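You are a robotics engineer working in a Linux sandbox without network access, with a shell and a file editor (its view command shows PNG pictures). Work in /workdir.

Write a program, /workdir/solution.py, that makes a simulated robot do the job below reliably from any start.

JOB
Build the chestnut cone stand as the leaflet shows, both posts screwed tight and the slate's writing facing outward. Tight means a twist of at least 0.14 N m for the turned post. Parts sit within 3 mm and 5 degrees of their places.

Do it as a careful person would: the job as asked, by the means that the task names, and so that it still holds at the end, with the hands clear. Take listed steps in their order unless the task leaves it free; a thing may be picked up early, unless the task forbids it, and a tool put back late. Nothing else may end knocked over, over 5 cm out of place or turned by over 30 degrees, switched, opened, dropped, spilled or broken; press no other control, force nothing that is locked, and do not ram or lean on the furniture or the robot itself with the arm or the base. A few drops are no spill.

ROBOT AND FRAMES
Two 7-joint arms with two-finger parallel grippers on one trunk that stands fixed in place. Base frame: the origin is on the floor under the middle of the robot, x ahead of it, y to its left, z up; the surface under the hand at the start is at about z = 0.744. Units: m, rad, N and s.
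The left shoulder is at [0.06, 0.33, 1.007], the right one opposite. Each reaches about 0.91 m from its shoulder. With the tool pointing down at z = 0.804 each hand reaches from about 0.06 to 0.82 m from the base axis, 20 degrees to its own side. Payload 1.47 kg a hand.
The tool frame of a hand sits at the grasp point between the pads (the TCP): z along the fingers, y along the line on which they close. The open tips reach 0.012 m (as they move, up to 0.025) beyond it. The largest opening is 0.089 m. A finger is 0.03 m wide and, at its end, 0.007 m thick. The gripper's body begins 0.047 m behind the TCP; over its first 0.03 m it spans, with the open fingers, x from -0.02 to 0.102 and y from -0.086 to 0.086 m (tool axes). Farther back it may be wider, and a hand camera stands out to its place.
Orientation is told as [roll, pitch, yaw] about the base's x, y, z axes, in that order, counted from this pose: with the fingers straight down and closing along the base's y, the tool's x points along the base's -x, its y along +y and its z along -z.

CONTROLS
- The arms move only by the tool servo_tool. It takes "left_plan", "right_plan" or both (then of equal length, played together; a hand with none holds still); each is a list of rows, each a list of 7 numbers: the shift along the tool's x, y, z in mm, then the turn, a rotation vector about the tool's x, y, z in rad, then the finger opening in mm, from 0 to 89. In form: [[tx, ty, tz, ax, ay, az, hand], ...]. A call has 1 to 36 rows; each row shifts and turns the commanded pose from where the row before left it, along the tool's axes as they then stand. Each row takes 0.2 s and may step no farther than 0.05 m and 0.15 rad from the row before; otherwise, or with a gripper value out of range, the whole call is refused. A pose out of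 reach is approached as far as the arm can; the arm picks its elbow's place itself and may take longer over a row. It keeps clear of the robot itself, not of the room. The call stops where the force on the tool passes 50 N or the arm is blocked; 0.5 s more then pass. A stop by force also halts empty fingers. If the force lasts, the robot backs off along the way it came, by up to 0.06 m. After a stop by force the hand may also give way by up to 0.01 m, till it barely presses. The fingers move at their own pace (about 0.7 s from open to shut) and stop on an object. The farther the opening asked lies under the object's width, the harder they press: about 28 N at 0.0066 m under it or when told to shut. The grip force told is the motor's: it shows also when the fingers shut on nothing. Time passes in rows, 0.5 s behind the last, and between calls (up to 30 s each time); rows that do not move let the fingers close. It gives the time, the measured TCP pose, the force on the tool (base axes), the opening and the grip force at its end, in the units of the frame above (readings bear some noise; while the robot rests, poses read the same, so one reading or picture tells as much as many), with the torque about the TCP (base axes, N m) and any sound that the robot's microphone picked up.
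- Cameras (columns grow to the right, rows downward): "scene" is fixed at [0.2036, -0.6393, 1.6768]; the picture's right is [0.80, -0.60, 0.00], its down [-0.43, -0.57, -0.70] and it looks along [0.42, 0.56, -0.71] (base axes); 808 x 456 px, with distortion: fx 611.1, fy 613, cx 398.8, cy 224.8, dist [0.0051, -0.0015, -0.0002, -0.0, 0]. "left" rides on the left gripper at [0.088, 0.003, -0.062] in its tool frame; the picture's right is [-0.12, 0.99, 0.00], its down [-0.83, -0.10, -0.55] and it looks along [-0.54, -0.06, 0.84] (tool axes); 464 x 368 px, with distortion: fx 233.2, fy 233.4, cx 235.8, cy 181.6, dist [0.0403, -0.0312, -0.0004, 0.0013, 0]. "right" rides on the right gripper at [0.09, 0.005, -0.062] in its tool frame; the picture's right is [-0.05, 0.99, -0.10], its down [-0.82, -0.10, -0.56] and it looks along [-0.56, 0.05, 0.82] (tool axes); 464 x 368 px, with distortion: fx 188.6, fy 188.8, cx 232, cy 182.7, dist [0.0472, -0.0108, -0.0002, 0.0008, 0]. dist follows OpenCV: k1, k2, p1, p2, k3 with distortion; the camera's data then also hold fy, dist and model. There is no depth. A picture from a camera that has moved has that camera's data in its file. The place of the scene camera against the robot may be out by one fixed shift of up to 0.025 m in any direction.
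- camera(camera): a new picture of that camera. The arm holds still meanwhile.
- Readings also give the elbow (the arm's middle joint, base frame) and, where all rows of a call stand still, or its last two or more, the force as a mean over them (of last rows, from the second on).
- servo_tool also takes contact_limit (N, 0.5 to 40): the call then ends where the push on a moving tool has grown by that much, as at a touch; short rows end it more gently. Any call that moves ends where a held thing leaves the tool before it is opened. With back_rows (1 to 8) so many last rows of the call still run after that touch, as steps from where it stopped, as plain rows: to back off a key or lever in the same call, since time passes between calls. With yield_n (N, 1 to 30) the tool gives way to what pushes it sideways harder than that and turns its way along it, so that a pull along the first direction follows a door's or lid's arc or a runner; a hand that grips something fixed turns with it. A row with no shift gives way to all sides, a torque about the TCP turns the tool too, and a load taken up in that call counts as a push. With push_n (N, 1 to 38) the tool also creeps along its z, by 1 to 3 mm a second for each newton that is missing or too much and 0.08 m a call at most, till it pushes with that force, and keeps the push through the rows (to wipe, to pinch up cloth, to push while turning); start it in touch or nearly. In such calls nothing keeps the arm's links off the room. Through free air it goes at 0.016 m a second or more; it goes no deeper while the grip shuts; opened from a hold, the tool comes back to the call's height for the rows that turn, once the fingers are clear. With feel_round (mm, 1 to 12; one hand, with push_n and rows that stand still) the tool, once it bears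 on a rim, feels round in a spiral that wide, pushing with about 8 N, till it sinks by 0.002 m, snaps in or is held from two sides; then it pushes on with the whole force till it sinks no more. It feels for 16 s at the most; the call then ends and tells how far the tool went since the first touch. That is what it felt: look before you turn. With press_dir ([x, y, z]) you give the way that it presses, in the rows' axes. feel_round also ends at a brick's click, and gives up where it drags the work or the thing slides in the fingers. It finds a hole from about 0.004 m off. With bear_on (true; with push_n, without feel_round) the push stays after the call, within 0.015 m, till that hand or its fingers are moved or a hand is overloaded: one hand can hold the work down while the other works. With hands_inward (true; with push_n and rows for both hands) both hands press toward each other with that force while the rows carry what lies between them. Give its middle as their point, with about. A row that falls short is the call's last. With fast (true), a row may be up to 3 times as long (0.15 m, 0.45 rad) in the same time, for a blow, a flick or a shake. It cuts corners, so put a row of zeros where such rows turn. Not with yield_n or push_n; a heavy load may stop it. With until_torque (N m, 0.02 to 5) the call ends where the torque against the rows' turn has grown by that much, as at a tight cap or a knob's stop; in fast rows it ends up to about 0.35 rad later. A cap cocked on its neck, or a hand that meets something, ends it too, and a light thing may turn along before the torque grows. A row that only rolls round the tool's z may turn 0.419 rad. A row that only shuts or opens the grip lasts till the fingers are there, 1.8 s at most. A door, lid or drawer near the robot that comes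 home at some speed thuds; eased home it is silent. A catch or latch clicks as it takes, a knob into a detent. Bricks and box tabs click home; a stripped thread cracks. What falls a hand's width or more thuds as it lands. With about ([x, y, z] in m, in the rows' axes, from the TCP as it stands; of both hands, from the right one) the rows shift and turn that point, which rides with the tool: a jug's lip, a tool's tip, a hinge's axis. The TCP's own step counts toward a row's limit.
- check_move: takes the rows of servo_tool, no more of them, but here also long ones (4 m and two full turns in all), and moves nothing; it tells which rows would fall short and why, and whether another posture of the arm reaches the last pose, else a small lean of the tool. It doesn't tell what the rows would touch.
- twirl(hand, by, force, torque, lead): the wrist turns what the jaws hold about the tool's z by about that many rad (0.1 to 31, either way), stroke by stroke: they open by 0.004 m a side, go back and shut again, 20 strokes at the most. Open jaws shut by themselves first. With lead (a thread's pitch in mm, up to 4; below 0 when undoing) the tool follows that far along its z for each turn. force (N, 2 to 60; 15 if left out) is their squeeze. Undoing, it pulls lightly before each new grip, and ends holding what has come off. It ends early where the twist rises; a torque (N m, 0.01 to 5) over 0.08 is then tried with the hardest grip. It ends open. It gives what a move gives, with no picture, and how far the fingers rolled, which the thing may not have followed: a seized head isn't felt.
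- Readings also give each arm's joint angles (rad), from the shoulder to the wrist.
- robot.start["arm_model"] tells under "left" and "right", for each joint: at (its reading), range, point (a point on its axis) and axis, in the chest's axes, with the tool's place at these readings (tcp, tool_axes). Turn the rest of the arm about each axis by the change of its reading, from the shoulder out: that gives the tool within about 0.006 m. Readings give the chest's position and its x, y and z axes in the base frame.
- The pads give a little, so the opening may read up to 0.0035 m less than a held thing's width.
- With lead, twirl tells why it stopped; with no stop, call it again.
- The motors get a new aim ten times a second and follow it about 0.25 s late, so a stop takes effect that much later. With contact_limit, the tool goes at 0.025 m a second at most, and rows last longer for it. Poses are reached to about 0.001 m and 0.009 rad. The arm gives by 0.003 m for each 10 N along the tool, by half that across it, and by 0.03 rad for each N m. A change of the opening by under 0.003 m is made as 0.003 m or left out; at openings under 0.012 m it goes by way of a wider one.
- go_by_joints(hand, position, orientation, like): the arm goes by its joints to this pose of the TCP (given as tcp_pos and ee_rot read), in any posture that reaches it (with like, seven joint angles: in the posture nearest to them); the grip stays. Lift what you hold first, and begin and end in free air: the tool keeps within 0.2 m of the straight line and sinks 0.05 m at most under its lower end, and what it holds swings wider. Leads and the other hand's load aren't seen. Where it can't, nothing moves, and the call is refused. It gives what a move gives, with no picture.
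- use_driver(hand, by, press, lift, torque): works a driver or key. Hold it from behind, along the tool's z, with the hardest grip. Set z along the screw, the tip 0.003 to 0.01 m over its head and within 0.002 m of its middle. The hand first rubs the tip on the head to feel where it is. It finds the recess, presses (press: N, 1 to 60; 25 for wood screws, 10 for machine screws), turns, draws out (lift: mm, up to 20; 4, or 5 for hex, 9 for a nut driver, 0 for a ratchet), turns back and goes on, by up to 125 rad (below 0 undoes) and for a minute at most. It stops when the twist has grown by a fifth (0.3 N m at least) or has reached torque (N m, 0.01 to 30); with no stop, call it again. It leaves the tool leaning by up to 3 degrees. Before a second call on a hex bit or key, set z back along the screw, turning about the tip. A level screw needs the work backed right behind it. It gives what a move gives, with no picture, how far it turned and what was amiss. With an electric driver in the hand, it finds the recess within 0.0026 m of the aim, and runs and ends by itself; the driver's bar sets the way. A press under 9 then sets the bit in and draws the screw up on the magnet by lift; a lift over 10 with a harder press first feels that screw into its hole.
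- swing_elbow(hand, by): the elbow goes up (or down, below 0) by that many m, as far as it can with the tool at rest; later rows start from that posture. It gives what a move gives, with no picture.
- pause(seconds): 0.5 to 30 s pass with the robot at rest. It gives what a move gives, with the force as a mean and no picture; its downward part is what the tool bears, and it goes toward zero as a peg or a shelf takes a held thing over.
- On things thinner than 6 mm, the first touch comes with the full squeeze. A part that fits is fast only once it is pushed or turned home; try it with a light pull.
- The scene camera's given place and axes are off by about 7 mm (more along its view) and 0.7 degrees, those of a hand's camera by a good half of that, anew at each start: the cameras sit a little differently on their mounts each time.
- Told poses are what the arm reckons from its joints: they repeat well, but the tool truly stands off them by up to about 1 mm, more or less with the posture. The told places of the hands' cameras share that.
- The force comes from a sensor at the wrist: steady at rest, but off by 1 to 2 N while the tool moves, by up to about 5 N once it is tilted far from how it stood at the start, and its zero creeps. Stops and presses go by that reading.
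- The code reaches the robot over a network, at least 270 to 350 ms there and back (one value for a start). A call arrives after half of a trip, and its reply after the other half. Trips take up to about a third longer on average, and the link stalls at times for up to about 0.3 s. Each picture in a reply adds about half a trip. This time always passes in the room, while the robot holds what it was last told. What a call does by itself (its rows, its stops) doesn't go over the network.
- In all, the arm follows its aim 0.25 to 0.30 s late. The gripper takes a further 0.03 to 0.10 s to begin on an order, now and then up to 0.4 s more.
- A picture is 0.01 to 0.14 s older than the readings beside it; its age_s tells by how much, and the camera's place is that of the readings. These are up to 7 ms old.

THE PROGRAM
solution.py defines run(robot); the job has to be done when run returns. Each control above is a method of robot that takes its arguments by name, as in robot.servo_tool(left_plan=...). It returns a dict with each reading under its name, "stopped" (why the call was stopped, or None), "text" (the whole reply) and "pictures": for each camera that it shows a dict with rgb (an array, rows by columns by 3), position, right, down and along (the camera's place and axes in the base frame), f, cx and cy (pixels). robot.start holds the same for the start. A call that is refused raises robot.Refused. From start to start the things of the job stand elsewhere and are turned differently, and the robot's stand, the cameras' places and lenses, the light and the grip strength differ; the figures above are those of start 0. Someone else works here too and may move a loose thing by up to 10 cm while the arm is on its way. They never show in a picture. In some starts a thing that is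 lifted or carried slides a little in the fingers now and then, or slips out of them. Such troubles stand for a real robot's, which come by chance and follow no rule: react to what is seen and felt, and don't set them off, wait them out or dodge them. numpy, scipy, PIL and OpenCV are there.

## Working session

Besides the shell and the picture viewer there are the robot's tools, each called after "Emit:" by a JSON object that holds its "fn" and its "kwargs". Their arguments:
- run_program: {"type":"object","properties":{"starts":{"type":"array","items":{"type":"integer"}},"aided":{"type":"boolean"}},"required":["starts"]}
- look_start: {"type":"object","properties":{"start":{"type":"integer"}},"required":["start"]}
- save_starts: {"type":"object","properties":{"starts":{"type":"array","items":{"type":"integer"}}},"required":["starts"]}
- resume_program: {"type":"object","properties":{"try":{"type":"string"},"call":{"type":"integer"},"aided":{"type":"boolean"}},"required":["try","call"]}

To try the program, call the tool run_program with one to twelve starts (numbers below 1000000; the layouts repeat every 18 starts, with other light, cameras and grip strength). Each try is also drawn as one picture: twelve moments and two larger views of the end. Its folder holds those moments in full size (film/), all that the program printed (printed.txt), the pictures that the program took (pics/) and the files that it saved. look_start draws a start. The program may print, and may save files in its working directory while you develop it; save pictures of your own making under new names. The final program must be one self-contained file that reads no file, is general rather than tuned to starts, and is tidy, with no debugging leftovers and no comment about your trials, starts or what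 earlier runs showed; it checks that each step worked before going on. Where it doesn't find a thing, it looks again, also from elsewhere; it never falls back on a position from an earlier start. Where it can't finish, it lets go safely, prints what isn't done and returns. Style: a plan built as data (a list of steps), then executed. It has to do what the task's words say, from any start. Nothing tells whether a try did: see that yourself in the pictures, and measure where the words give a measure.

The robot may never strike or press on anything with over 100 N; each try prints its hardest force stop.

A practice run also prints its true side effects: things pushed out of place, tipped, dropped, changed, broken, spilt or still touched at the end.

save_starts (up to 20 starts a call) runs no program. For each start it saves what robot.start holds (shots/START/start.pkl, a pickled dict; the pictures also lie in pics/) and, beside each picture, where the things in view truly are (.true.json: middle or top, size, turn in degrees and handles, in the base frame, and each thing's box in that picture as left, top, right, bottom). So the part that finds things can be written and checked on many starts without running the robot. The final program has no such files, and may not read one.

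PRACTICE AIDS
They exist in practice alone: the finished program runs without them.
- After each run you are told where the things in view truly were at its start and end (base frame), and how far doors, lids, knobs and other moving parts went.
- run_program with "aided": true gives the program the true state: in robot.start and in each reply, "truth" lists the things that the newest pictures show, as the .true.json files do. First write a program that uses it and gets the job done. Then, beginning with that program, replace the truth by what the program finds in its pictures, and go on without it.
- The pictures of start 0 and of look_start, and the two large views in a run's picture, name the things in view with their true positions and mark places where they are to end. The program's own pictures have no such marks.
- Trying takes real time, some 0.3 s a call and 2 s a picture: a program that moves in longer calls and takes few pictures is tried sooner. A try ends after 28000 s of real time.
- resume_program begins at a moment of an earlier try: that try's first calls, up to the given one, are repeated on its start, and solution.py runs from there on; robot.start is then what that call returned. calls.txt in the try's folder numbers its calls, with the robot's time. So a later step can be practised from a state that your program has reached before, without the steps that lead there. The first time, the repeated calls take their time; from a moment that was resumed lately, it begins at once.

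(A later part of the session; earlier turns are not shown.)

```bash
        """Looks for one more thing of this kind, on the table and then on the foot; tells whether it is there."""
        thing = kind(self.foot.scale)
        best_merit, best_pose = 1.3, None
        for level, rest in product((self.room.table, self.foot.centre[Z]), kind.rests):
            for score, thing.pose in guesses(thing, rest, level, views, self.things, self.room.back):
                merit = score + fit(thing, views, self.things)[0] if score > 0.35 else 0
                if merit > best_merit:
                    best_merit, best_pose = merit, thing.pose
            if best_merit > 1.7:
                break
        if best_pose is not None:
            thing.pose = best_pose
            self.things.append(thing)
        return best_pose is not None

    def find_missing(self, views):
        """Looks for whatever of the kit is not known; tells whether all of it is known now."""
        for kind, count in KIT.items():
            if kind is Slate and self.all(Holder) and not self.all(Slate):
                slate = Slate(self.foot.scale)
                slate.base, slate.seat = self.all(Holder)[0], Holder.groove
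                if agreement(slate, views, self.things, 2.5)[0] > 0.35:
                    self.things.append(slate)
            while len(self.all(kind)) < count and self.find(kind, views):
                pass
        return all(len(self.all(kind)) == count for kind, count in KIT.items())

    def learn(self):
        """Finds everything for the first time."""
        for arm in self.arms:
            arm.park()
        self.things = []
        views = self.survey()
        if not self.find_foot(views):
            views += self.survey(SECOND_LOOK)
            if not self.find_foot(views):
                raise Setback('the foot was not found')
        self.find_missing(views)
        close = [view for arm in self.arms[::-1] for view in self.tour(arm, self.foot.centre)]
        if not self.calibrate(views + close):
            self.things = []
            raise Setback('the pictures of the foot do not agree')
        self.complete(views)

    def complete(self, views):
        if not self.find_missing(views):
            self.find_missing(views + self.survey(SECOND_LOOK))

    def relearn(self):
        """Looks over the table again, and finds anew whatever is not where it was."""
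        views = self.survey()
        if fit(self.foot, views, self.things)[0] < 0.6:
            self.foot.pose = guesses(self.foot, np.eye(4), self.room.table, views, [], self.room.back)[0][1]
            fit(self.foot, views, self.things)
        for thing in self.things[1:]:
            share = agreement(thing, views, self.things, 2.5)[0] if thing.base else fit(thing, views, self.things)[0]
            if share < (0.35 if thing.base else 0.7):
                self.things.remove(thing)
        self.complete(views)

    def confirm(self, thing, view):
        """Refits a thing in a close picture, checks that its neighbours are in place, and tells how far it is off."""
        thing = thing.base or thing
        before = thing.pose
        share, count = fit(thing, [view], self.things, spread=(3, 3, 0, 0, 0, 0.03))
        if count < 12:
            thing.pose = before
        elif share < 0.55:
            thing.pose = before
            raise Setback(f'the {thing.name} is not where it was')
        for other in self.things[1:]:
            share, count = agreement(other, [view], self.things, 5) if not other.base else (1, 0)
            if count > 35 and share < 0.3 and norm(other.centre - thing.centre) < 200:
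                raise Setback(f'the {other.name} is not where it was')
        distance, angle = apart(before, thing.pose)
        return distance + 60 * angle

    def free_spots(self, radius, wish, besides, count=3):
        """Places on the table with so much room round them, the nearest to the wish first."""
        spots = grid(np.arange(420, 701, 20), np.arange(-500, 501, 20), [self.room.table])
        room = np.minimum.reduce([gap([thing for thing in self.things if thing is not besides], spots[:, None], 0),
                                  spots[:, X] - 40 - np.interp(spots[:, Y], TABLE_Y, self.room.front),
                                  np.interp(spots[:, Y], TABLE_Y, self.room.back) - spots[:, X]])
        spots, chosen = spots[room > radius], []
        for spot in spots[np.argsort(norm(spots[:, :2] - wish, axis=1))]:
            if len(chosen) < count and all(norm(spot - other) > 70 for other in chosen):
                chosen.append(spot)
        return chosen


KIT = {Rail: 1, Holder: 1, Slate: 1, Cone: 3, Post: 2}  # besides the foot, in the order of looking for them
SECOND_LOOK = ((480, 60), (720, 60), (600, 480))
EOF
cat > f_handling.py <<'EOF'


# ---------------------------------------------------------------- grasps

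# pose: of the tool, in the thing's frame; opening: on the way in and out; width: in the grip; out: the way to lift
Grasp = namedtuple('Grasp', 'cost pose opening width out')
# pose: where the thing is let go; rise: the way from there to where it comes in from
Target = namedtuple('Target', 'cost pose rise')
Transfer = namedtuple('Transfer', 'cost arm thing grasp joints')

HOVER = shift(z=-75)  # from a grasp back to where the hand looks at the thing once more
BACK = shift(z=-55)  # from letting go back to where the fingers are clear


def pinch(site, floor, opening, width, depths):
    """The tool pose that grips at a site (z along the fingers), as deep as the floor allows; None if too shallow."""
    corners = place(site, grid([-FINGER_HALF_WIDTH, FINGER_HALF_WIDTH], [-1, 1], [0]) * [1, (opening + width) / 4 + 5, 1])
    depth = min((corners[:, Z].min() - floor) / max(-site[Z, Z], 1e-3), depths[1])
    return site @ shift(z=depth - tip_length(width)) if depth >= depths[0] else None


def beside_axis(thing, height):
    """A frame on a round thing's axis: x along the axis, z as far upward as it can be."""
    axis = thing.pose[:3, Z]
    across = unit(np.cross(UP + [1e-3, 0, 0], axis))
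    return frame(np.c_[axis, across, np.cross(axis, across)], thing.point(0, 0, height))


def sites(origin, pitches, leans=(0,)):
    """Grip sites (pitch, lean, pose) from above a frame, with the fingers closing along its y."""
    return [(pitch, lean, origin @ turn(X, radians(lean)) @ turn(Y, radians(pitch)) @ turn(Z, flip) @ DOWN)
            for pitch, lean, flip in product(pitches, leans, (0, pi))]


def as_grasps(thing, rows):
    return [Grasp(cost, inv(thing.pose) @ tool, opening, width, UP)
            for cost, tool, opening, width in rows if tool is not None]


def post_side_grasps(post):
    width, rows = 24 * post.scale, []
    floor = post.centre[Z] - width / 2 + 1.5
    for height, room in product((52, 66), (22, 9)):
        for pitch, lean, site in sites(beside_axis(post, height), range(-50, 51, 10), (0, -12, 12)):
            cost = abs(pitch - 35) / 40 + abs(lean) / 8 + (height > 60) * 0.2 + (room < 20) * 0.5
            least = 4 - FINGER_HALF_WIDTH * np.tan(radians(abs(pitch))) * 0.7
            rows.append((cost, pinch(site, floor, width + room, width, (least, 18)), width + room, width))
    return as_grasps(post, rows)


def post_top_grasps(post):
    width = 24 * post.scale
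    return [Grasp(0, shift(z=85 * post.scale + 2) @ turn(Z, yaw) @ DOWN, width + 26, width, UP) for yaw in circle(12)]


def cone_grasps(cone):
    rows, lying = [], cone.pose[Z, Z] < 0.7
    leans = (0, -10, 10, -20, 20, -28, 28, -35, 35) if lying else range(-180, 180, 20)
    for height in (144, 132, 116, 100):
        for pitch, lean, site in sites(beside_axis(cone, height), (-45, -30, -20, -10, 0, 10, 20, 35, 55), leans):
            width = 2 * cone.radius(height + FINGER_HALF_WIDTH / np.cos(radians(pitch)) / cone.scale) * cone.scale
            cost = abs(height - 132) / 40 + abs(pitch - 15) / 40 + lying * abs(lean) / 20
            opening = width + (7 if lying and abs(lean) > 25 else 10)
            rows.append((cost, pinch(site, cone.pose[Z, 3] - 1, opening, width, (4, 16)), opening, width))
    return as_grasps(cone, rows)


def rail_web_grasps(rail, pitches):
    """Grips on the wood between two of the big holes."""
    rows, floor = [], rail.pose[Z, 3] + 1.5
    width = 80 * rail.scale - 2 * np.sqrt((22.7 * rail.scale) ** 2 - 13 ** 2)
    for x in (-40, 40):
        origin = frame(rail.pose[:3, :3], rail.point(x, 0, 12)) @ turn(Z, pi / 2)
        for pitch, _, site in sites(origin, pitches):
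            rows.append((abs(pitch) / 15, pinch(site, floor, width, width, (-9, 12)), width + 16, width))
    return as_grasps(rail, rows)


def rail_grasps(rail):
    """Grips that are firm enough to carry the rail."""
    rows, floor, width = [], rail.pose[Z, 3] + 1.5, 58 * rail.scale
    for x in (0, -30, 30):
        for pitch, _, site in sites(frame(rail.pose[:3, :3], rail.point(x, 0, 12)), (0, -10, 10, -20, 20)):
            rows.append((abs(pitch) / 15 + abs(x) / 30, pinch(site, floor, width, width, (0, 12)), width + 14, width))
    return as_grasps(rail, rows) + rail_web_grasps(rail, (0, -8, 8, -15, 15))


def slate_grasps(slate):
    """Shallow grips on the upper edge. Far from the shoulder the slate is drawn out of its holder leaning."""
    grasps, width = [], 7 * slate.scale
    for x, lean in product((0, -40, 40), (0, -6, 6, -12, 12, -18, 18, -24, 24)):
        leaning = turn(X, radians(lean))
        for pitch, _, site in sites(shift(x * slate.scale, 0, 60 * slate.scale), (0, -15, 15, -30, 30)):
            tool = pinch(site, 60 * slate.scale - 12 - abs(pitch) / 8, width, width, (0, 18))
            cost = abs(pitch) / 30 + abs(lean) / 6 + abs(x) / 200
            grasps.append(Grasp(cost, leaning @ tool, 30 + 1.7 * abs(lean), width, (slate.pose @ leaning)[:3, Z]))
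    return grasps


def hold_of(thing, grasp):
    """The thing's pose in the tool frame once it is gripped; a slate takes on the lean of the fingers."""
    if isinstance(thing, Slate) and grasp.width < 20:
        out = grasp.out @ thing.pose[:3, :3]
        return inv(grasp.pose) @ turn(X, np.arctan2(-out[Y], out[Z]))
    return inv(grasp.pose)


# ---------------------------------------------------------------- planning a transfer

def cheapest(options, price, limit=150):
    """The best result of price(*option), whose first item is a cost that is never under the option's own."""
    best = None
    for option in islice(sorted((o for o in options if o[0] < np.inf), key=lambda o: o[0]), limit):
        if best and option[0] > best[0] - 0.1:
            break
        result = price(*option)
        if result and (not best or result[0] < best[0]):
            best = result
    return best


def crowding(arm, thing, pose, tools, opening):
    """A cost for how near the hand comes at these tool poses to other things; endless if it would touch one."""
    balls = hand_balls(opening)
    centres, radii = place(tools, balls[:, :3]), balls[:, 3]
    own = thing.distance(place(thing.pose @ inv(pose), centres)) - radii
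    room = gap(arm.obstacles(thing), centres, radii).min()
    if min(room, own.min(), gap([arm.scene.room], centres, radii).min()) < 1:
        return np.inf
    return max(10 - room, 0) ** 2 / 40


def plan_placing(arm, thing, hold, opening, start, targets):
    """The cost, the target and the poses that carry a thing from a posture to above the best target, or None."""
    def price(cost, target, joints):
        tool = target.pose @ inv(hold)
        above = shift(*target.rise) @ tool
        inward = np.concatenate([line(above, tool, 10), line(tool, tool @ BACK, 10)])
        cost += crowding(arm, thing, target.pose, inward[-7:], opening)
        balls = hand_balls(opening)
        if cost == np.inf or gap(obstacles, place(inward, balls[:, :3]), balls[:, 3]).min() < 1:
            return None
        path = arm.servo_path(joints, line(tool, above, 30))
        if path is None or arm.clearance(joints, balls, obstacles) < 1:
            return None
        poses = arm.carriage(start, path[-1], arm.tool_balls(opening, (thing, hold)), obstacles, inward[::2])
        return poses is not None and (cost, target, poses)
    obstacles, options = arm.obstacles(thing), []
    for target in targets:
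        effort, joints = arm.posture(target.pose @ inv(hold), start)
        options.append((target.cost + effort, target, joints))
    return cheapest(options, price)


def plan_picking(arm, thing, grasp, joints, lift=70):
    """The extra cost of a grasp and the postures before it and after lifting, or None if it cannot be made."""
    tool = thing.pose @ grasp.pose
    cost = crowding(arm, thing, thing.pose, line(tool @ HOVER, tool, 8), grasp.opening)
    if cost == np.inf or arm.clearance(joints, hand_balls(grasp.opening), arm.obstacles()) < 1:
        return None
    paths = [arm.servo_path(joints, line(tool, end, 40)) for end in (tool @ HOVER, shift(*lift * grasp.out) @ tool)]
    return None if any(path is None for path in paths) else (cost, paths[0][-1], paths[1][-1])


def reachable(arms, things, grasps_of):
    """Options (cost, arm, thing, grasp, posture) for all the grasps that an arm can reach."""
    options = []
    for thing in things:
        for grasp, arm in product(grasps_of(thing), arms):
            effort, joints = arm.posture(thing.pose @ grasp.pose, arm.joints)
            if joints is not None:
                options.append((grasp.cost + effort, arm, thing, grasp, joints))
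    return options


def plan_transfer(arms, things, grasps_of, targets):
    """The best way to take one of the things so that it can be put at one of the targets, or None."""
    def price(cost, arm, thing, grasp, joints):
        picking = plan_picking(arm, thing, grasp, joints)
        placing = picking and plan_placing(
            arm, thing, hold_of(thing, grasp), release_opening(thing, grasp.width), picking[2], targets)
        return placing and Transfer(cost + picking[0] + max(placing[0] - 1, 0), arm, thing, grasp, picking[1])
    return cheapest(reachable(arms, things, grasps_of), price, 400)


def release_opening(thing, width):
    return width + {Post: 20, Rail: 12, Cone: 8, Slate: 7}[type(thing)]


# ---------------------------------------------------------------- taking and putting

def grasp_firmly(arm, thing, width):
    """Shuts the fingers on a thing; on a paper cone step by step, until they just hold it."""
    if isinstance(thing, Cone):
        for opening in np.arange(width + 2, width - 14, -3):
            arm.grip(opening)
            if arm.squeeze > 2.5:
                break
    else:
        arm.grip(width - 16)
    if arm.squeeze <= 2.5 or not -12 < arm.width - width < 5:
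        raise Setback(f'the fingers did not close on the {thing.name}')


def take(scene, plan, lift=70):
    """Takes a thing as plan() says, with a last look from close by; plans again if the thing is somewhat off."""
    for _ in range(3):
        transfer = plan()
        if not transfer:
            return None
        _, arm, thing, grasp, joints = transfer
        arm.other.park()
        arm.go(joints) if arm.opening <= grasp.opening else None
        arm.grip(grasp.opening)
        arm.go(joints)
        if scene.confirm(thing, arm.look()) < 5:
            break
    tool = thing.pose @ grasp.pose
    arm.move(tool @ shift(z=-45))
    if arm.touch(tool, force=5, step=4) and apart(arm.pose, tool)[0] > 4:
        raise Setback(f'the fingers met something on their way to the {thing.name}')
    hold = hold_of(thing, grasp)
    grasp_firmly(arm, thing, grasp.width)
    arm.held, arm.hold = thing, hold
    thing.pose = arm.pose @ hold
    if lift:
        arm.move(shift(*lift * grasp.out) @ tool, step=8)
    return arm


def check_hold(scene, arm, views):
    """Sees how the thing lies in the fingers now: it may have slid or swung between the pads."""
    thing = arm.held
    thing.pose = arm.pose @ arm.hold
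    before, count = agreement(thing, views, scene.things)
    if before < 0.75 and count > 10:
        spread = (5, 0.5, 8, 0.01, 0.12, 0.01)
        if fit(thing, views, scene.things, spread, arm.pose[:3, :3], (16, 10, 6, 3, 2))[0] > max(before + 0.15, 0.5):
            arm.hold = inv(arm.pose) @ thing.pose
    thing.pose = arm.pose @ arm.hold


def bring(scene, arm, targets):
    """Carries the held thing to above the best of the targets, and returns that target."""
    placing = plan_placing(arm, arm.held, arm.hold, release_opening(arm.held, arm.width), arm.joints, targets)
    if not placing:
        raise Setback(f'there is no way to bring the {arm.held.name} to its place')
    arm.sweep(placing[2])
    arm.held.pose = arm.pose @ arm.hold
    return placing[1]


def let_go(arm):
    thing = arm.held
    thing.pose, arm.held = arm.pose @ arm.hold, None
    arm.grip(release_opening(thing, arm.width + 2))
    arm.move(arm.aim @ BACK, step=10)
    return thing


def put_down(scene, arm, targets):
    """Sets the held thing on the table at one of the targets."""
    target = bring(scene, arm, targets)
    check_hold(scene, arm, [arm.look()])
    tool = target.pose @ inv(arm.hold)
    arm.move(shift(z=14) @ tool, step=12)
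    arm.touch(shift(z=1 if isinstance(arm.held, Cone) else -1.5) @ tool, step=2.5)
    let_go(arm).pose = target.pose


def table_targets(scene, thing, rest, wish, radius):
    """Places for a thing in this rest pose; a lying one is best turned with its lower end away from the robot."""
    return [Target(0.2 * rank + (1 + np.cos(yaw)) * rest[X, Z], shift(*spot) @ turn(Z, yaw) @ thing.sized(rest), 50 * UP)
            for rank, spot in enumerate(scene.free_spots(radius, wish, thing)) for yaw in circle(12)]


def fetch_nearer(scene, kind, grasps_of):
    """Lays a thing that cannot be brought to its place in one go where it can be gripped better."""
    for thing in sorted(scene.loose(kind), key=lambda thing: -thing.centre[X]):
        targets = table_targets(scene, thing, kind.rests[0], (520, 0), 110)
        arm = take(scene, lambda: plan_transfer(scene.arms, [thing], grasps_of, targets))
        if arm:
            return put_down(scene, arm, targets)
    raise Setback(f'no {kind.name} can be gripped' if scene.loose(kind) else f'no {kind.name} was found')
EOF
cat > g_steps.py <<'EOF'


# ---------------------------------------------------------------- the steps

STUDS = [shift(x, 15, 24) for x in (-145, 145)]  # the parts' seats, in the foot's frame
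PEGS = shift(0, 15, 109)
CUPS = [shift(x, 15, 14) for x in (-80, 0, 80)]
SLOT = shift(0, -40, 14)
TIGHT = 0.2  # N m


def seat_pose(scene, seat):
    return scene.foot.pose @ scene.foot.sized(seat)


def by_reach(scene, seats):
    """Seats in the order of their distance from the nearer shoulder."""
    return sorted(seats, key=lambda seat: min(stretch(arm, seat_pose(scene, seat)) for arm in scene.arms))


def stretch(arm, pose):
    return norm(pose[:2, 3] - arm.shoulder[:2])


def check_seated(scene, thing, seat, views):
    """Measures a part against its seat, and counts it as fitted if it is there."""
    fit(scene.foot, views, scene.things, spread=(3, 3, 0, 0, 0, 0.03))
    thing.pose = goal = seat_pose(scene, seat)
    middle = thing.centre
    round_part = isinstance(thing, (Post, Cone))
    share, _ = fit(thing, views, scene.things, (2, 2, 4, 0.04, 0.04, 0 if round_part else 0.04))
    distance, angle = norm(thing.centre - middle), apart(goal, thing.pose)[1]
    if share < 0.55 or distance > 3 or angle > radians(4):
        raise Setback(f'the {thing.name} does not sit in its place')
    thing.base, thing.seat = scene.foot, seat


def find_parts(scene):
    scene.learn()


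def stand_post(scene, stud):
    """Stands a post on its brass end, where the hand that is to screw it in can take it from above."""
    arm = min(scene.arms, key=lambda arm: stretch(arm, seat_pose(scene, stud)))
    for _ in range(3):
        posts = scene.loose(Post)
        standing = [post for post in posts if post.pose[Z, Z] > 0.9]
        if standing:
            return standing[0]
        wish = 0.75 * seat_pose(scene, stud)[:2, 3] + 0.25 * arm.shoulder[:2]
        targets = table_targets(scene, Post(scene.foot.scale), np.eye(4), wish, 60)
        targets = [target for target in targets if stretch(arm, target.pose) < 670]
        taker = take(scene, lambda: plan_transfer(scene.arms, posts, post_side_grasps, targets))
        if taker:
            put_down(scene, taker, targets)
        else:
            fetch_nearer(scene, Post, post_side_grasps)
    raise Setback('no post could be stood up')


def set_post(scene, post, stud):
    """Takes a standing post from above and sets it on a stud."""
    targets = [Target(0, seat_pose(scene, stud) @ turn(Z, yaw), 50 * UP) for yaw in circle(12)]
    arm = take(scene, lambda: plan_transfer(scene.arms, [post], post_top_grasps, targets))
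    if not arm:
        raise Setback('no hand can bring the post to its stud')
    yaw = inv(seat_pose(scene, stud)) @ bring(scene, arm, targets).pose
    view = arm.look()
    scene.confirm(scene.foot, view)
    check_hold(scene, arm, [view])
    home = seat_pose(scene, stud) @ yaw @ inv(arm.hold)
    arm.move(shift(z=20) @ home, step=10)
    arm.touch(shift(z=2) @ home, step=2)
    post.pose, arm.held = arm.pose @ arm.hold, None
    return arm


def screw_down(arm):
    """Turns the post between the fingers until it is tight, and draws the hand up off it."""
    for _ in range(3):
        stopped = arm.command('twirl', hand=arm.name, by=25.0, force=15.0, lead=1.0, torque=TIGHT) or ''
        arm.opening = arm.width
        if stopped:
            break
    arm.grip(50)
    arm.move(shift(z=75) @ arm.aim)
    if 'twist' not in stopped:
        raise Setback('the post did not come tight')


def fit_post(scene, rank):
    stud = next(stud for stud in by_reach(scene, STUDS) if not scene.fitted(stud))
    post = stand_post(scene, stud)
    arm = set_post(scene, post, stud)
    screw_down(arm)
    check_seated(scene, post, stud, [arm.look()])


def draw_foot_into_reach(scene):
    """Pulls the foot lengthwise by its first post, just so far that a hand can work above the other stud."""
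    near, far = sorted(STUDS, key=lambda stud: not scene.fitted(stud))
    way = unit((seat_pose(scene, near) - seat_pose(scene, far))[:3, 3])
    pull = next(length for length in range(0, 290, 5)
                if min(stretch(arm, shift(*length * way) @ seat_pose(scene, far)) for arm in scene.arms) < 700)
    if not pull:
        return
    post = scene.fitted(near)

    def price(cost, arm, thing, grasp, joints):
        picking = plan_picking(arm, thing, grasp, joints)
        return picking and Transfer(cost + picking[0], arm, thing, grasp, picking[1])
    width = 24 * post.scale
    grasps = [Grasp(0, shift(z=85 * post.scale - 18) @ turn(Z, yaw) @ DOWN, 50, width, UP) for yaw in (-pi / 2, pi / 2)]
    arm = take(scene, lambda: cheapest(reachable(scene.arms, [post], lambda _: grasps), price), lift=0)
    if not arm:
        raise Setback('no hand can pull the foot nearer')
    post.base, post.seat, arm.held = scene.foot, near, None
    scene.foot.pose = shift(*pull * way) @ scene.foot.pose
    arm.move(shift(*pull * way) @ arm.aim, step=4)
    screw_down(arm)
    check_seated(scene, post, near, [arm.look(), scene.inspect(scene.foot, -way, 0.3, 280)])


def rail_targets(scene):
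    return [Target(0, seat_pose(scene, PEGS) @ turn(Z, yaw), 45 * UP) for yaw in (0, pi)]


def plan_slide(scene, rail):
    """The shortest slide over the table after which the rail can be gripped firmly: a transfer and an end pose."""
    start, pivot = rail.pose, shift(*rail.centre)
    rim = rail.scale * np.vstack([grid(np.linspace(-165, 165, 23), [-29, 29], [6]), grid([-165, 165], [-10, 10], [6])])
    others = [thing for thing in scene.things if thing is not rail]
    grips = sorted(reachable(scene.arms, [rail], lambda _: rail_web_grasps(rail, range(-48, 49, 8))), key=lambda o: o[0])
    grips = [(option, picking) for option in grips if (picking := plan_picking(*option[1:], lift=0))]
    moves = grid(range(-240, 21, 20), range(-300, 301, 25), radians(range(-45, 46, 15)))
    for dx, dy, yaw in moves[np.argsort(norm(moves * [1, 1, 200], axis=1))]:
        end = shift(dx, dy) @ pivot @ turn(Z, yaw) @ inv(pivot) @ start
        poses = line(start, end, 10, 0.06)
        margin = np.minimum(gap(others, place(start, rim), 0) - 1 + np.arange(len(poses)), 8)
        if min(stretch(arm, end) for arm in scene.arms) > 785 or (gap(others, place(poses, rim), 0) < margin).any():
            continue
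        if gap([scene.room], place(poses, rim), 0).min() < 5:
            continue
        rail.pose = shift(5) @ end
        onward = plan_transfer(scene.arms, [rail], rail_grasps, rail_targets(scene))
        rail.pose = start
        for (cost, arm, _, grasp, joints), picking in grips if onward else []:
            tools = np.concatenate([poses @ grasp.pose, line(end @ grasp.pose, end @ grasp.pose @ BACK, 20)])
            path = arm.servo_path(joints, tools)
            if path is not None and arm.clearance(path, hand_balls(grasp.opening), others).min() > 3:
                return Transfer(cost, arm, rail, grasp, picking[1]), end
    raise Setback('the rail cannot be brought into reach')


def slide_rail(scene, rail):
    transfer, end = plan_slide(scene, rail)
    arm = take(scene, lambda: transfer, lift=0)
    arm.sweep(line(arm.aim @ arm.hold, end, 8, 0.04) @ inv(arm.hold))
    let_go(arm).pose = end


def fit_rail(scene):
    rail = only(scene, Rail)
    for _ in range(3):
        arm = take(scene, lambda: plan_transfer(scene.arms, [rail], rail_grasps, rail_targets(scene)))
        if arm:
            break
        slide_rail(scene, rail)
    else:
        raise Setback('the rail did not come into reach')
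    yaw = inv(seat_pose(scene, PEGS)) @ bring(scene, arm, rail_targets(scene)).pose
    view = arm.look()
    scene.confirm(scene.foot, view)
    check_hold(scene, arm, [view])
    home = seat_pose(scene, PEGS) @ yaw @ inv(arm.hold)
    arm.move(shift(z=28) @ home, step=8)
    arm.touch(shift(z=-1) @ home, force=5, step=2)
    let_go(arm)
    side = scene.foot.pose[:3, Y]
    check_seated(scene, rail, PEGS, [scene.inspect(rail, way * side, 0.6, 250) for way in (1, -1)])


def fit_cone(scene, rank):
    cup = next(cup for cup in by_reach(scene, CUPS)[::-1] if not scene.fitted(cup))
    targets = [Target(drop / 15, seat_pose(scene, cup) @ shift(z=drop) @ turn(Z, yaw), (130 * scene.foot.scale - drop) * UP)
               for yaw, drop in product(circle(24), (2, 14, 28))]
    for _ in range(3):
        arm = take(scene, lambda: plan_transfer(scene.arms, scene.loose(Cone), cone_grasps, targets))
        if arm:
            break
        fetch_nearer(scene, Cone, cone_grasps)
    else:
        raise Setback('no cone can be brought to the rail')
    offset = inv(seat_pose(scene, cup)) @ bring(scene, arm, targets).pose
    check_hold(scene, arm, [arm.look()])
    home = seat_pose(scene, cup) @ offset @ inv(arm.hold)
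    arm.move(shift(z=arm.aim[Z, 3] - home[Z, 3]) @ home, step=10)
    arm.move(shift(z=30) @ home, step=12)
    arm.touch(home, force=2.5)
    cone = let_go(arm)
    check_seated(scene, cone, cup, [arm.look(), scene.inspect(cone, np.array([-1, 0, 0]), 0.6, 250)])


def only(scene, kind):
    if not scene.all(kind):
        raise Setback(f'the {kind.name} was not found')
    return scene.all(kind)[0]


def writing_on(slate, view, side, others):
    """How mottled a face of the slate looks (about 0.1 and more with writing), or None if it does not show."""
    points = grid(np.linspace(-48, 48, 49), [3.5 * side], np.linspace(20, 48, 15))
    spots = place(slate.pose, points * slate.scale)
    sight = unit(view.eye - spots)
    seen = view.shows(spots) & ~meets([other for other in others if other is not slate], spots, sight)
    if seen.mean() < 0.5 or np.mean(sight @ slate.pose[:3, Y]) * side < 0.3:
        return None
    light = sample(view.light, view.project(spots[seen])[0])
    return np.percentile(light, 93) - np.percentile(light, 25)


def read_slate(scene, slate):
    """Sees which face bears the writing, and turns the slate's frame so that this is its side of -y."""
    toward_robot = -1 if slate.pose[X, Y] > 0 else 1
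    for side in (toward_robot, -toward_robot):
        view = scene.inspect(slate, side * slate.pose[:3, Y], 0.75)
        scene.confirm(slate, view)
        mottling = writing_on(slate, view, side, scene.things)
        if mottling is not None:
            if (mottling > 0.07) == (side > 0):
                slate.seat = slate.seat @ turn(Z, pi)
            return
    raise Setback('neither face of the slate could be seen')


def slate_targets(scene):
    mouth = seat_pose(scene, SLOT) @ shift(z=scene.foot.centre[Z] - seat_pose(scene, SLOT)[Z, 3] - 2)
    poses = [(lean, mouth @ turn(X, radians(lean)) @ shift(z=-3)) for lean in (0, 3, 6, 9, 12)]
    return [Target(lean / 8, pose, 45 * (pose[:3, Z] - 0.3 * pose[:3, Y])) for lean, pose in poses]


def fit_slate(scene):
    slate = only(scene, Slate)
    read_slate(scene, slate)
    arm = take(scene, lambda: plan_transfer(scene.arms, [slate], slate_grasps, slate_targets(scene)))
    if not arm:
        raise Setback('no hand can bring the slate to the slot')
    offset = inv(seat_pose(scene, SLOT)) @ bring(scene, arm, slate_targets(scene)).pose
    outward = -scene.foot.pose[:3, Y]
    views = [arm.look()]
    scene.confirm(scene.foot, views[0])
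    check_hold(scene, arm, views)
    home = seat_pose(scene, SLOT) @ offset
    arm.move(home @ shift(z=14) @ inv(arm.hold), step=8)
    arm.touch(home @ inv(arm.hold), step=1.5)
    let_go(arm)
    check_seated(scene, slate, SLOT, [arm.look(), scene.inspect(slate, outward, 0.9)])


def clear_hands(scene):
    for arm in scene.arms:
        arm.park()


# ---------------------------------------------------------------- the plan

Step = namedtuple('Step', 'name action arguments', defaults=[()])

PLAN = [
    Step('find the parts', find_parts),
    Step('screw in the first post', fit_post, (0,)),
    Step('bring the second stud into reach', draw_foot_into_reach),
    Step('screw in the second post', fit_post, (1,)),
    Step('lay the rail on the posts', fit_rail),
    Step('set in the first cone', fit_cone, (0,)),
    Step('set in the second cone', fit_cone, (1,)),
    Step('set in the third cone', fit_cone, (2,)),
    Step('stand the slate in the slot, its writing outward', fit_slate),
    Step('take the hands clear', clear_hands),
]
ATTEMPTS = 5


def free_hands(scene):
    """Puts down whatever is still held, and takes the hands up and away."""
    for arm in scene.arms:
        if arm.held and arm.squeeze > 2 and arm.width > 3:
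            thing = arm.held
            put_down(scene, arm, table_targets(scene, thing, thing.rests[-1], arm.pose[:2, 3], 100))
        arm.held = None
        if arm.clearance(arm.joints, arm.tool_balls(), arm.obstacles()) < 15:
            arm.grip(max(arm.opening, arm.width + 8))
            arm.follow(line(arm.aim, arm.aim @ BACK, 10))
    clear_hands(scene)


def carry_out(scene, step):
    """Tries a step until it has worked; tells whether it did."""
    for attempt in range(ATTEMPTS):
        try:
            if attempt:
                free_hands(scene)
                if scene.things:
                    scene.relearn()
            step.action(scene, *step.arguments)
            return True
        except Setback as setback:
            print(f'{step.name}: {setback}')
    return False


def run(robot):
    scene = Scene(robot)
    for number, step in enumerate(PLAN):
        if not carry_out(scene, step):
            try:
                free_hands(scene)
            except Setback as setback:
                print(setback)
            print('Not done:', '; '.join(step.name for step in PLAN[number:]))
            return
    print('The stand is built.')
EOF
cd /workdir; python3 - <<'EOF'
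s=open('src/f_handling.py').read()
s=s.replace('''        arm.go(joints) if arm.opening <= grasp.opening else None
        arm.grip(grasp.opening)
        arm.go(joints)
''','''        arm.grip(min(arm.opening, grasp.opening))
        arm.go(joints)
        arm.grip(grasp.opening)
''')
open('src/f_handling.py','w').write(s)
s=open('src/d_arm.py').read()
s=s.replace('''        self.opening = float(np.clip(opening, 0, OPEN))
        self.follow(self.aim[None])
''','''        before, self.opening = self.opening, float(np.clip(opening, 0, OPEN))
        if self.opening != before:
            self.follow(self.aim[None])
''')
open('src/d_arm.py','w').write(s)
s=open('src/e_scene.py').read()
s=s.replace('''        if arm.opening < OPEN:
            arm.grip(OPEN)
''','''        arm.grip(OPEN)
''')
open('src/e_scene.py','w').write(s)
EOF
cat > dev/mock.py <<'EOF'
"""kinematic dry run of the plan on true layouts (no vision)"""
import lib
from lib import *
from truth import truth
import traceback
class Mock:
    class Refused(Exception): pass
    def __init__(s, n):
        s.start = pickle.load(open(f'/workdir/shots/{n}/start.pkl','rb')); s.r=dict(s.start); s.k={'left':Kinematics(1),'right':Kinematics(-1)}; s.n=0
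    def setq(s,h,q):
        T=s.k[h].tool(np.array(q)); s.r[h+'_joint angles']=list(q); s.r[h+'_tcp_pos']=T[:3,3]/1000; s.r[h+'_ee_rot']=Rotation.from_matrix((T@DOWN)[:3,:3]).as_euler('xyz'); s.n+=1
    def go_by_joints(s,hand,position,orientation,like):
        s.r['clock']+=abs(np.array(like)-s.r[hand+'_joint angles']).max()+1; s.setq(hand,like); return dict(s.r)
    def servo_tool(s,left_plan=None,right_plan=None,**k):
        for h,rows in (('left',left_plan),('right',right_plan)):
            if not rows: continue
            rows=np.array(rows); assert len(rows)<=36 and norm(rows[:,:3],axis=1).max()<50 and norm(rows[:,3:6],axis=1).max()<.15
            q=np.array(s.r[h+'_joint angles']); T=s.k[h].tool(q); P=[]
            for r in rows: T=T@nudge(r[:6]); P.append(T)
            p=s.k[h].track(q,P)
            if p is not None: s.setq(h,p[-1])
            s.r[h+'_gripper_width']=max(rows[-1,6],s.w.get(h,0))/1000; s.r[h+'_finger_force']=20*(rows[-1,6]<s.w.get(h,0)); s.r['clock']+=.2*len(rows)+.9
            if rows[-1,6]>s.w.get(h,0): s.w[h]=0
        return dict(s.r)
    def twirl(s,hand,**k): s.w[hand]=0; s.r[hand+'_gripper_width']=.034; s.r['clock']+=100; return dict(s.r,stopped='twist')
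    def pause(s,**k): return dict(s.r)
def build(sc,n,rng=None):
    tr=truth(n); tf=[t for t in tr if 'foot' in t['name']][0]; k=tf['size'][0]/.34; z=tf['foot_top_z'][0]*1000
    sc.room.table=z; sc.things=[]
    for name in ('marble foot','holed rail','price slate','paper cone','turned post'):
      for t in tr:
        if t['name']!=name: continue
        K,h=KIND[name]; K=Holder if K is Slate else K; th=K(k); yaw=radians(t['yaw']-(90 if K is Cone else 0))
        th.pose=shift(0,0,z)@turn(Z,yaw)@th.sized(K.rests[0]); d=1000*np.array(t['centre'])-th.point(0,0,h); th.pose=shift(d[0],d[1],0)@th.pose; sc.things.append(th)
        if K is Holder: s=Slate(k); s.base,s.seat=th,th.groove; sc.things.append(s)
    sc.foot=sc.things[0]; r=sc.things[1]; xm=place(r.pose,grid([-165,165],[-29,29],[0])*k)[:,0].max()
    sc.room.back=np.where(abs(TABLE_Y-r.centre[1])<330,xm+45,1000.); sc.room.front[:]=320
def dry(n,tweak=None,verbose=True):
    m=Mock(n); m.w={}; sc=Scene(m); build(sc,n); out=[]
    if tweak: tweak(sc)
    lib.Arm.look=lambda s:None; lib.Scene.confirm=lambda *a:0; lib.check_hold=lambda *a,**k:None; lib.writing_on=lambda sl,v,side,o:0.3*(side<0)
    lib.fit=lambda *a,**k:(1,50); lib.agreement=lambda *a,**k:(1,50)
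    def gf(arm,th,w):
        m.w[arm.name]=w; arm.grip(w-5); z=arm.pose[:3,2]; g=inv(th.pose)@arm.pose
        out.append('%s:%s(t%d w%d g%d,%d)'%(arm.name[0].upper(),th.name[:2],np.degrees(np.arccos(min(1,-z[2]))),w,g[0,3],g[2,3]))
    lib.grasp_firmly=gf
    if not hasattr(lib,'_lg'): lib._lg=lib.let_go
    def lg(arm,*a,**k):
        th=arm.held; out.append('>t%d c%d z%d'%(np.degrees(np.arccos(min(1,-arm.pose[2,2]))),min(99,gap(arm.obstacles(),*arm.body(arm.joints,hand_balls(release_opening(th,arm.width))))),(arm.pose@arm.hold)[2,3]-sc.room.table)+(' d%d'%apart(th.pose,arm.pose@arm.hold)[0] if th.name=='rail' else '')); return lib._lg(arm,*a,**k)
    lib.let_go=lg
    clear_hands(sc); t0=time.time(); f0=sc.foot.pose; ok=True
    for st in PLAN[1:]:
        t=time.time()
        try: st.action(sc,*st.arguments)
        except Setback as e: out.append('FAIL %s: %s'%(st.name,e)); ok=False; break
        if time.time()-t>4: out.append('[%.0fs]'%(time.time()-t))
    if verbose or not ok: print(n,'cpu %.0f clock %.0f pull %d'%(time.time()-t0,m.r['clock'],apart(f0,sc.foot.pose)[0]),' '.join(out),flush=True)
    return sc
if __name__=='__main__':
    for n in map(int,sys.argv[1:]): dry(n)
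EOF
cd dev; export OMP_NUM_THREADS=1 OPENBLAS_NUM_THREADS=1; timeout 500 python3 mock.py 0 1
```

```text
0 cpu 11 clock 552 pull 0 R:po(t30 w25 g-18,65) >t59 c49 z-1 R:po(t0 w25 g0,91) L:po(t40 w25 g-17,69) >t49 c21 z-1 L:po(t0 w25 g0,91) R:ra(t31 w44 g-42,29) >t31 c56 z0 d60 R:ra(t15 w44 g-42,28) >t15 c62 z113 d45 L:co(t0 w58 g-5,139) >t79 c11 z16 L:co(t9 w58 g-5,138) >t90 c11 z16 L:co(t9 w58 g-5,138) >t89 c7 z16 R:sl(t11 w7 g0,74) >t11 c8 z20 [5s]
1 cpu 8 clock 527 pull 0 L:po(t40 w22 g-19,64) >t50 c37 z-1 L:po(t0 w22 g0,80) L:po(t30 w22 g-19,59) >t59 c33 z-1 L:po(t0 w22 g0,80) L:ra(t0 w40 g-37,25) >t0 c53 z99 d45 L:co(t0 w51 g-6,122) >t79 c8 z14 R:co(t0 w51 g-6,123) >t79 c8 z14 L:co(t0 w51 g-6,122) >t79 c8 z14 L:sl(t0 w6 g36,68) >t8 c7 z17
```

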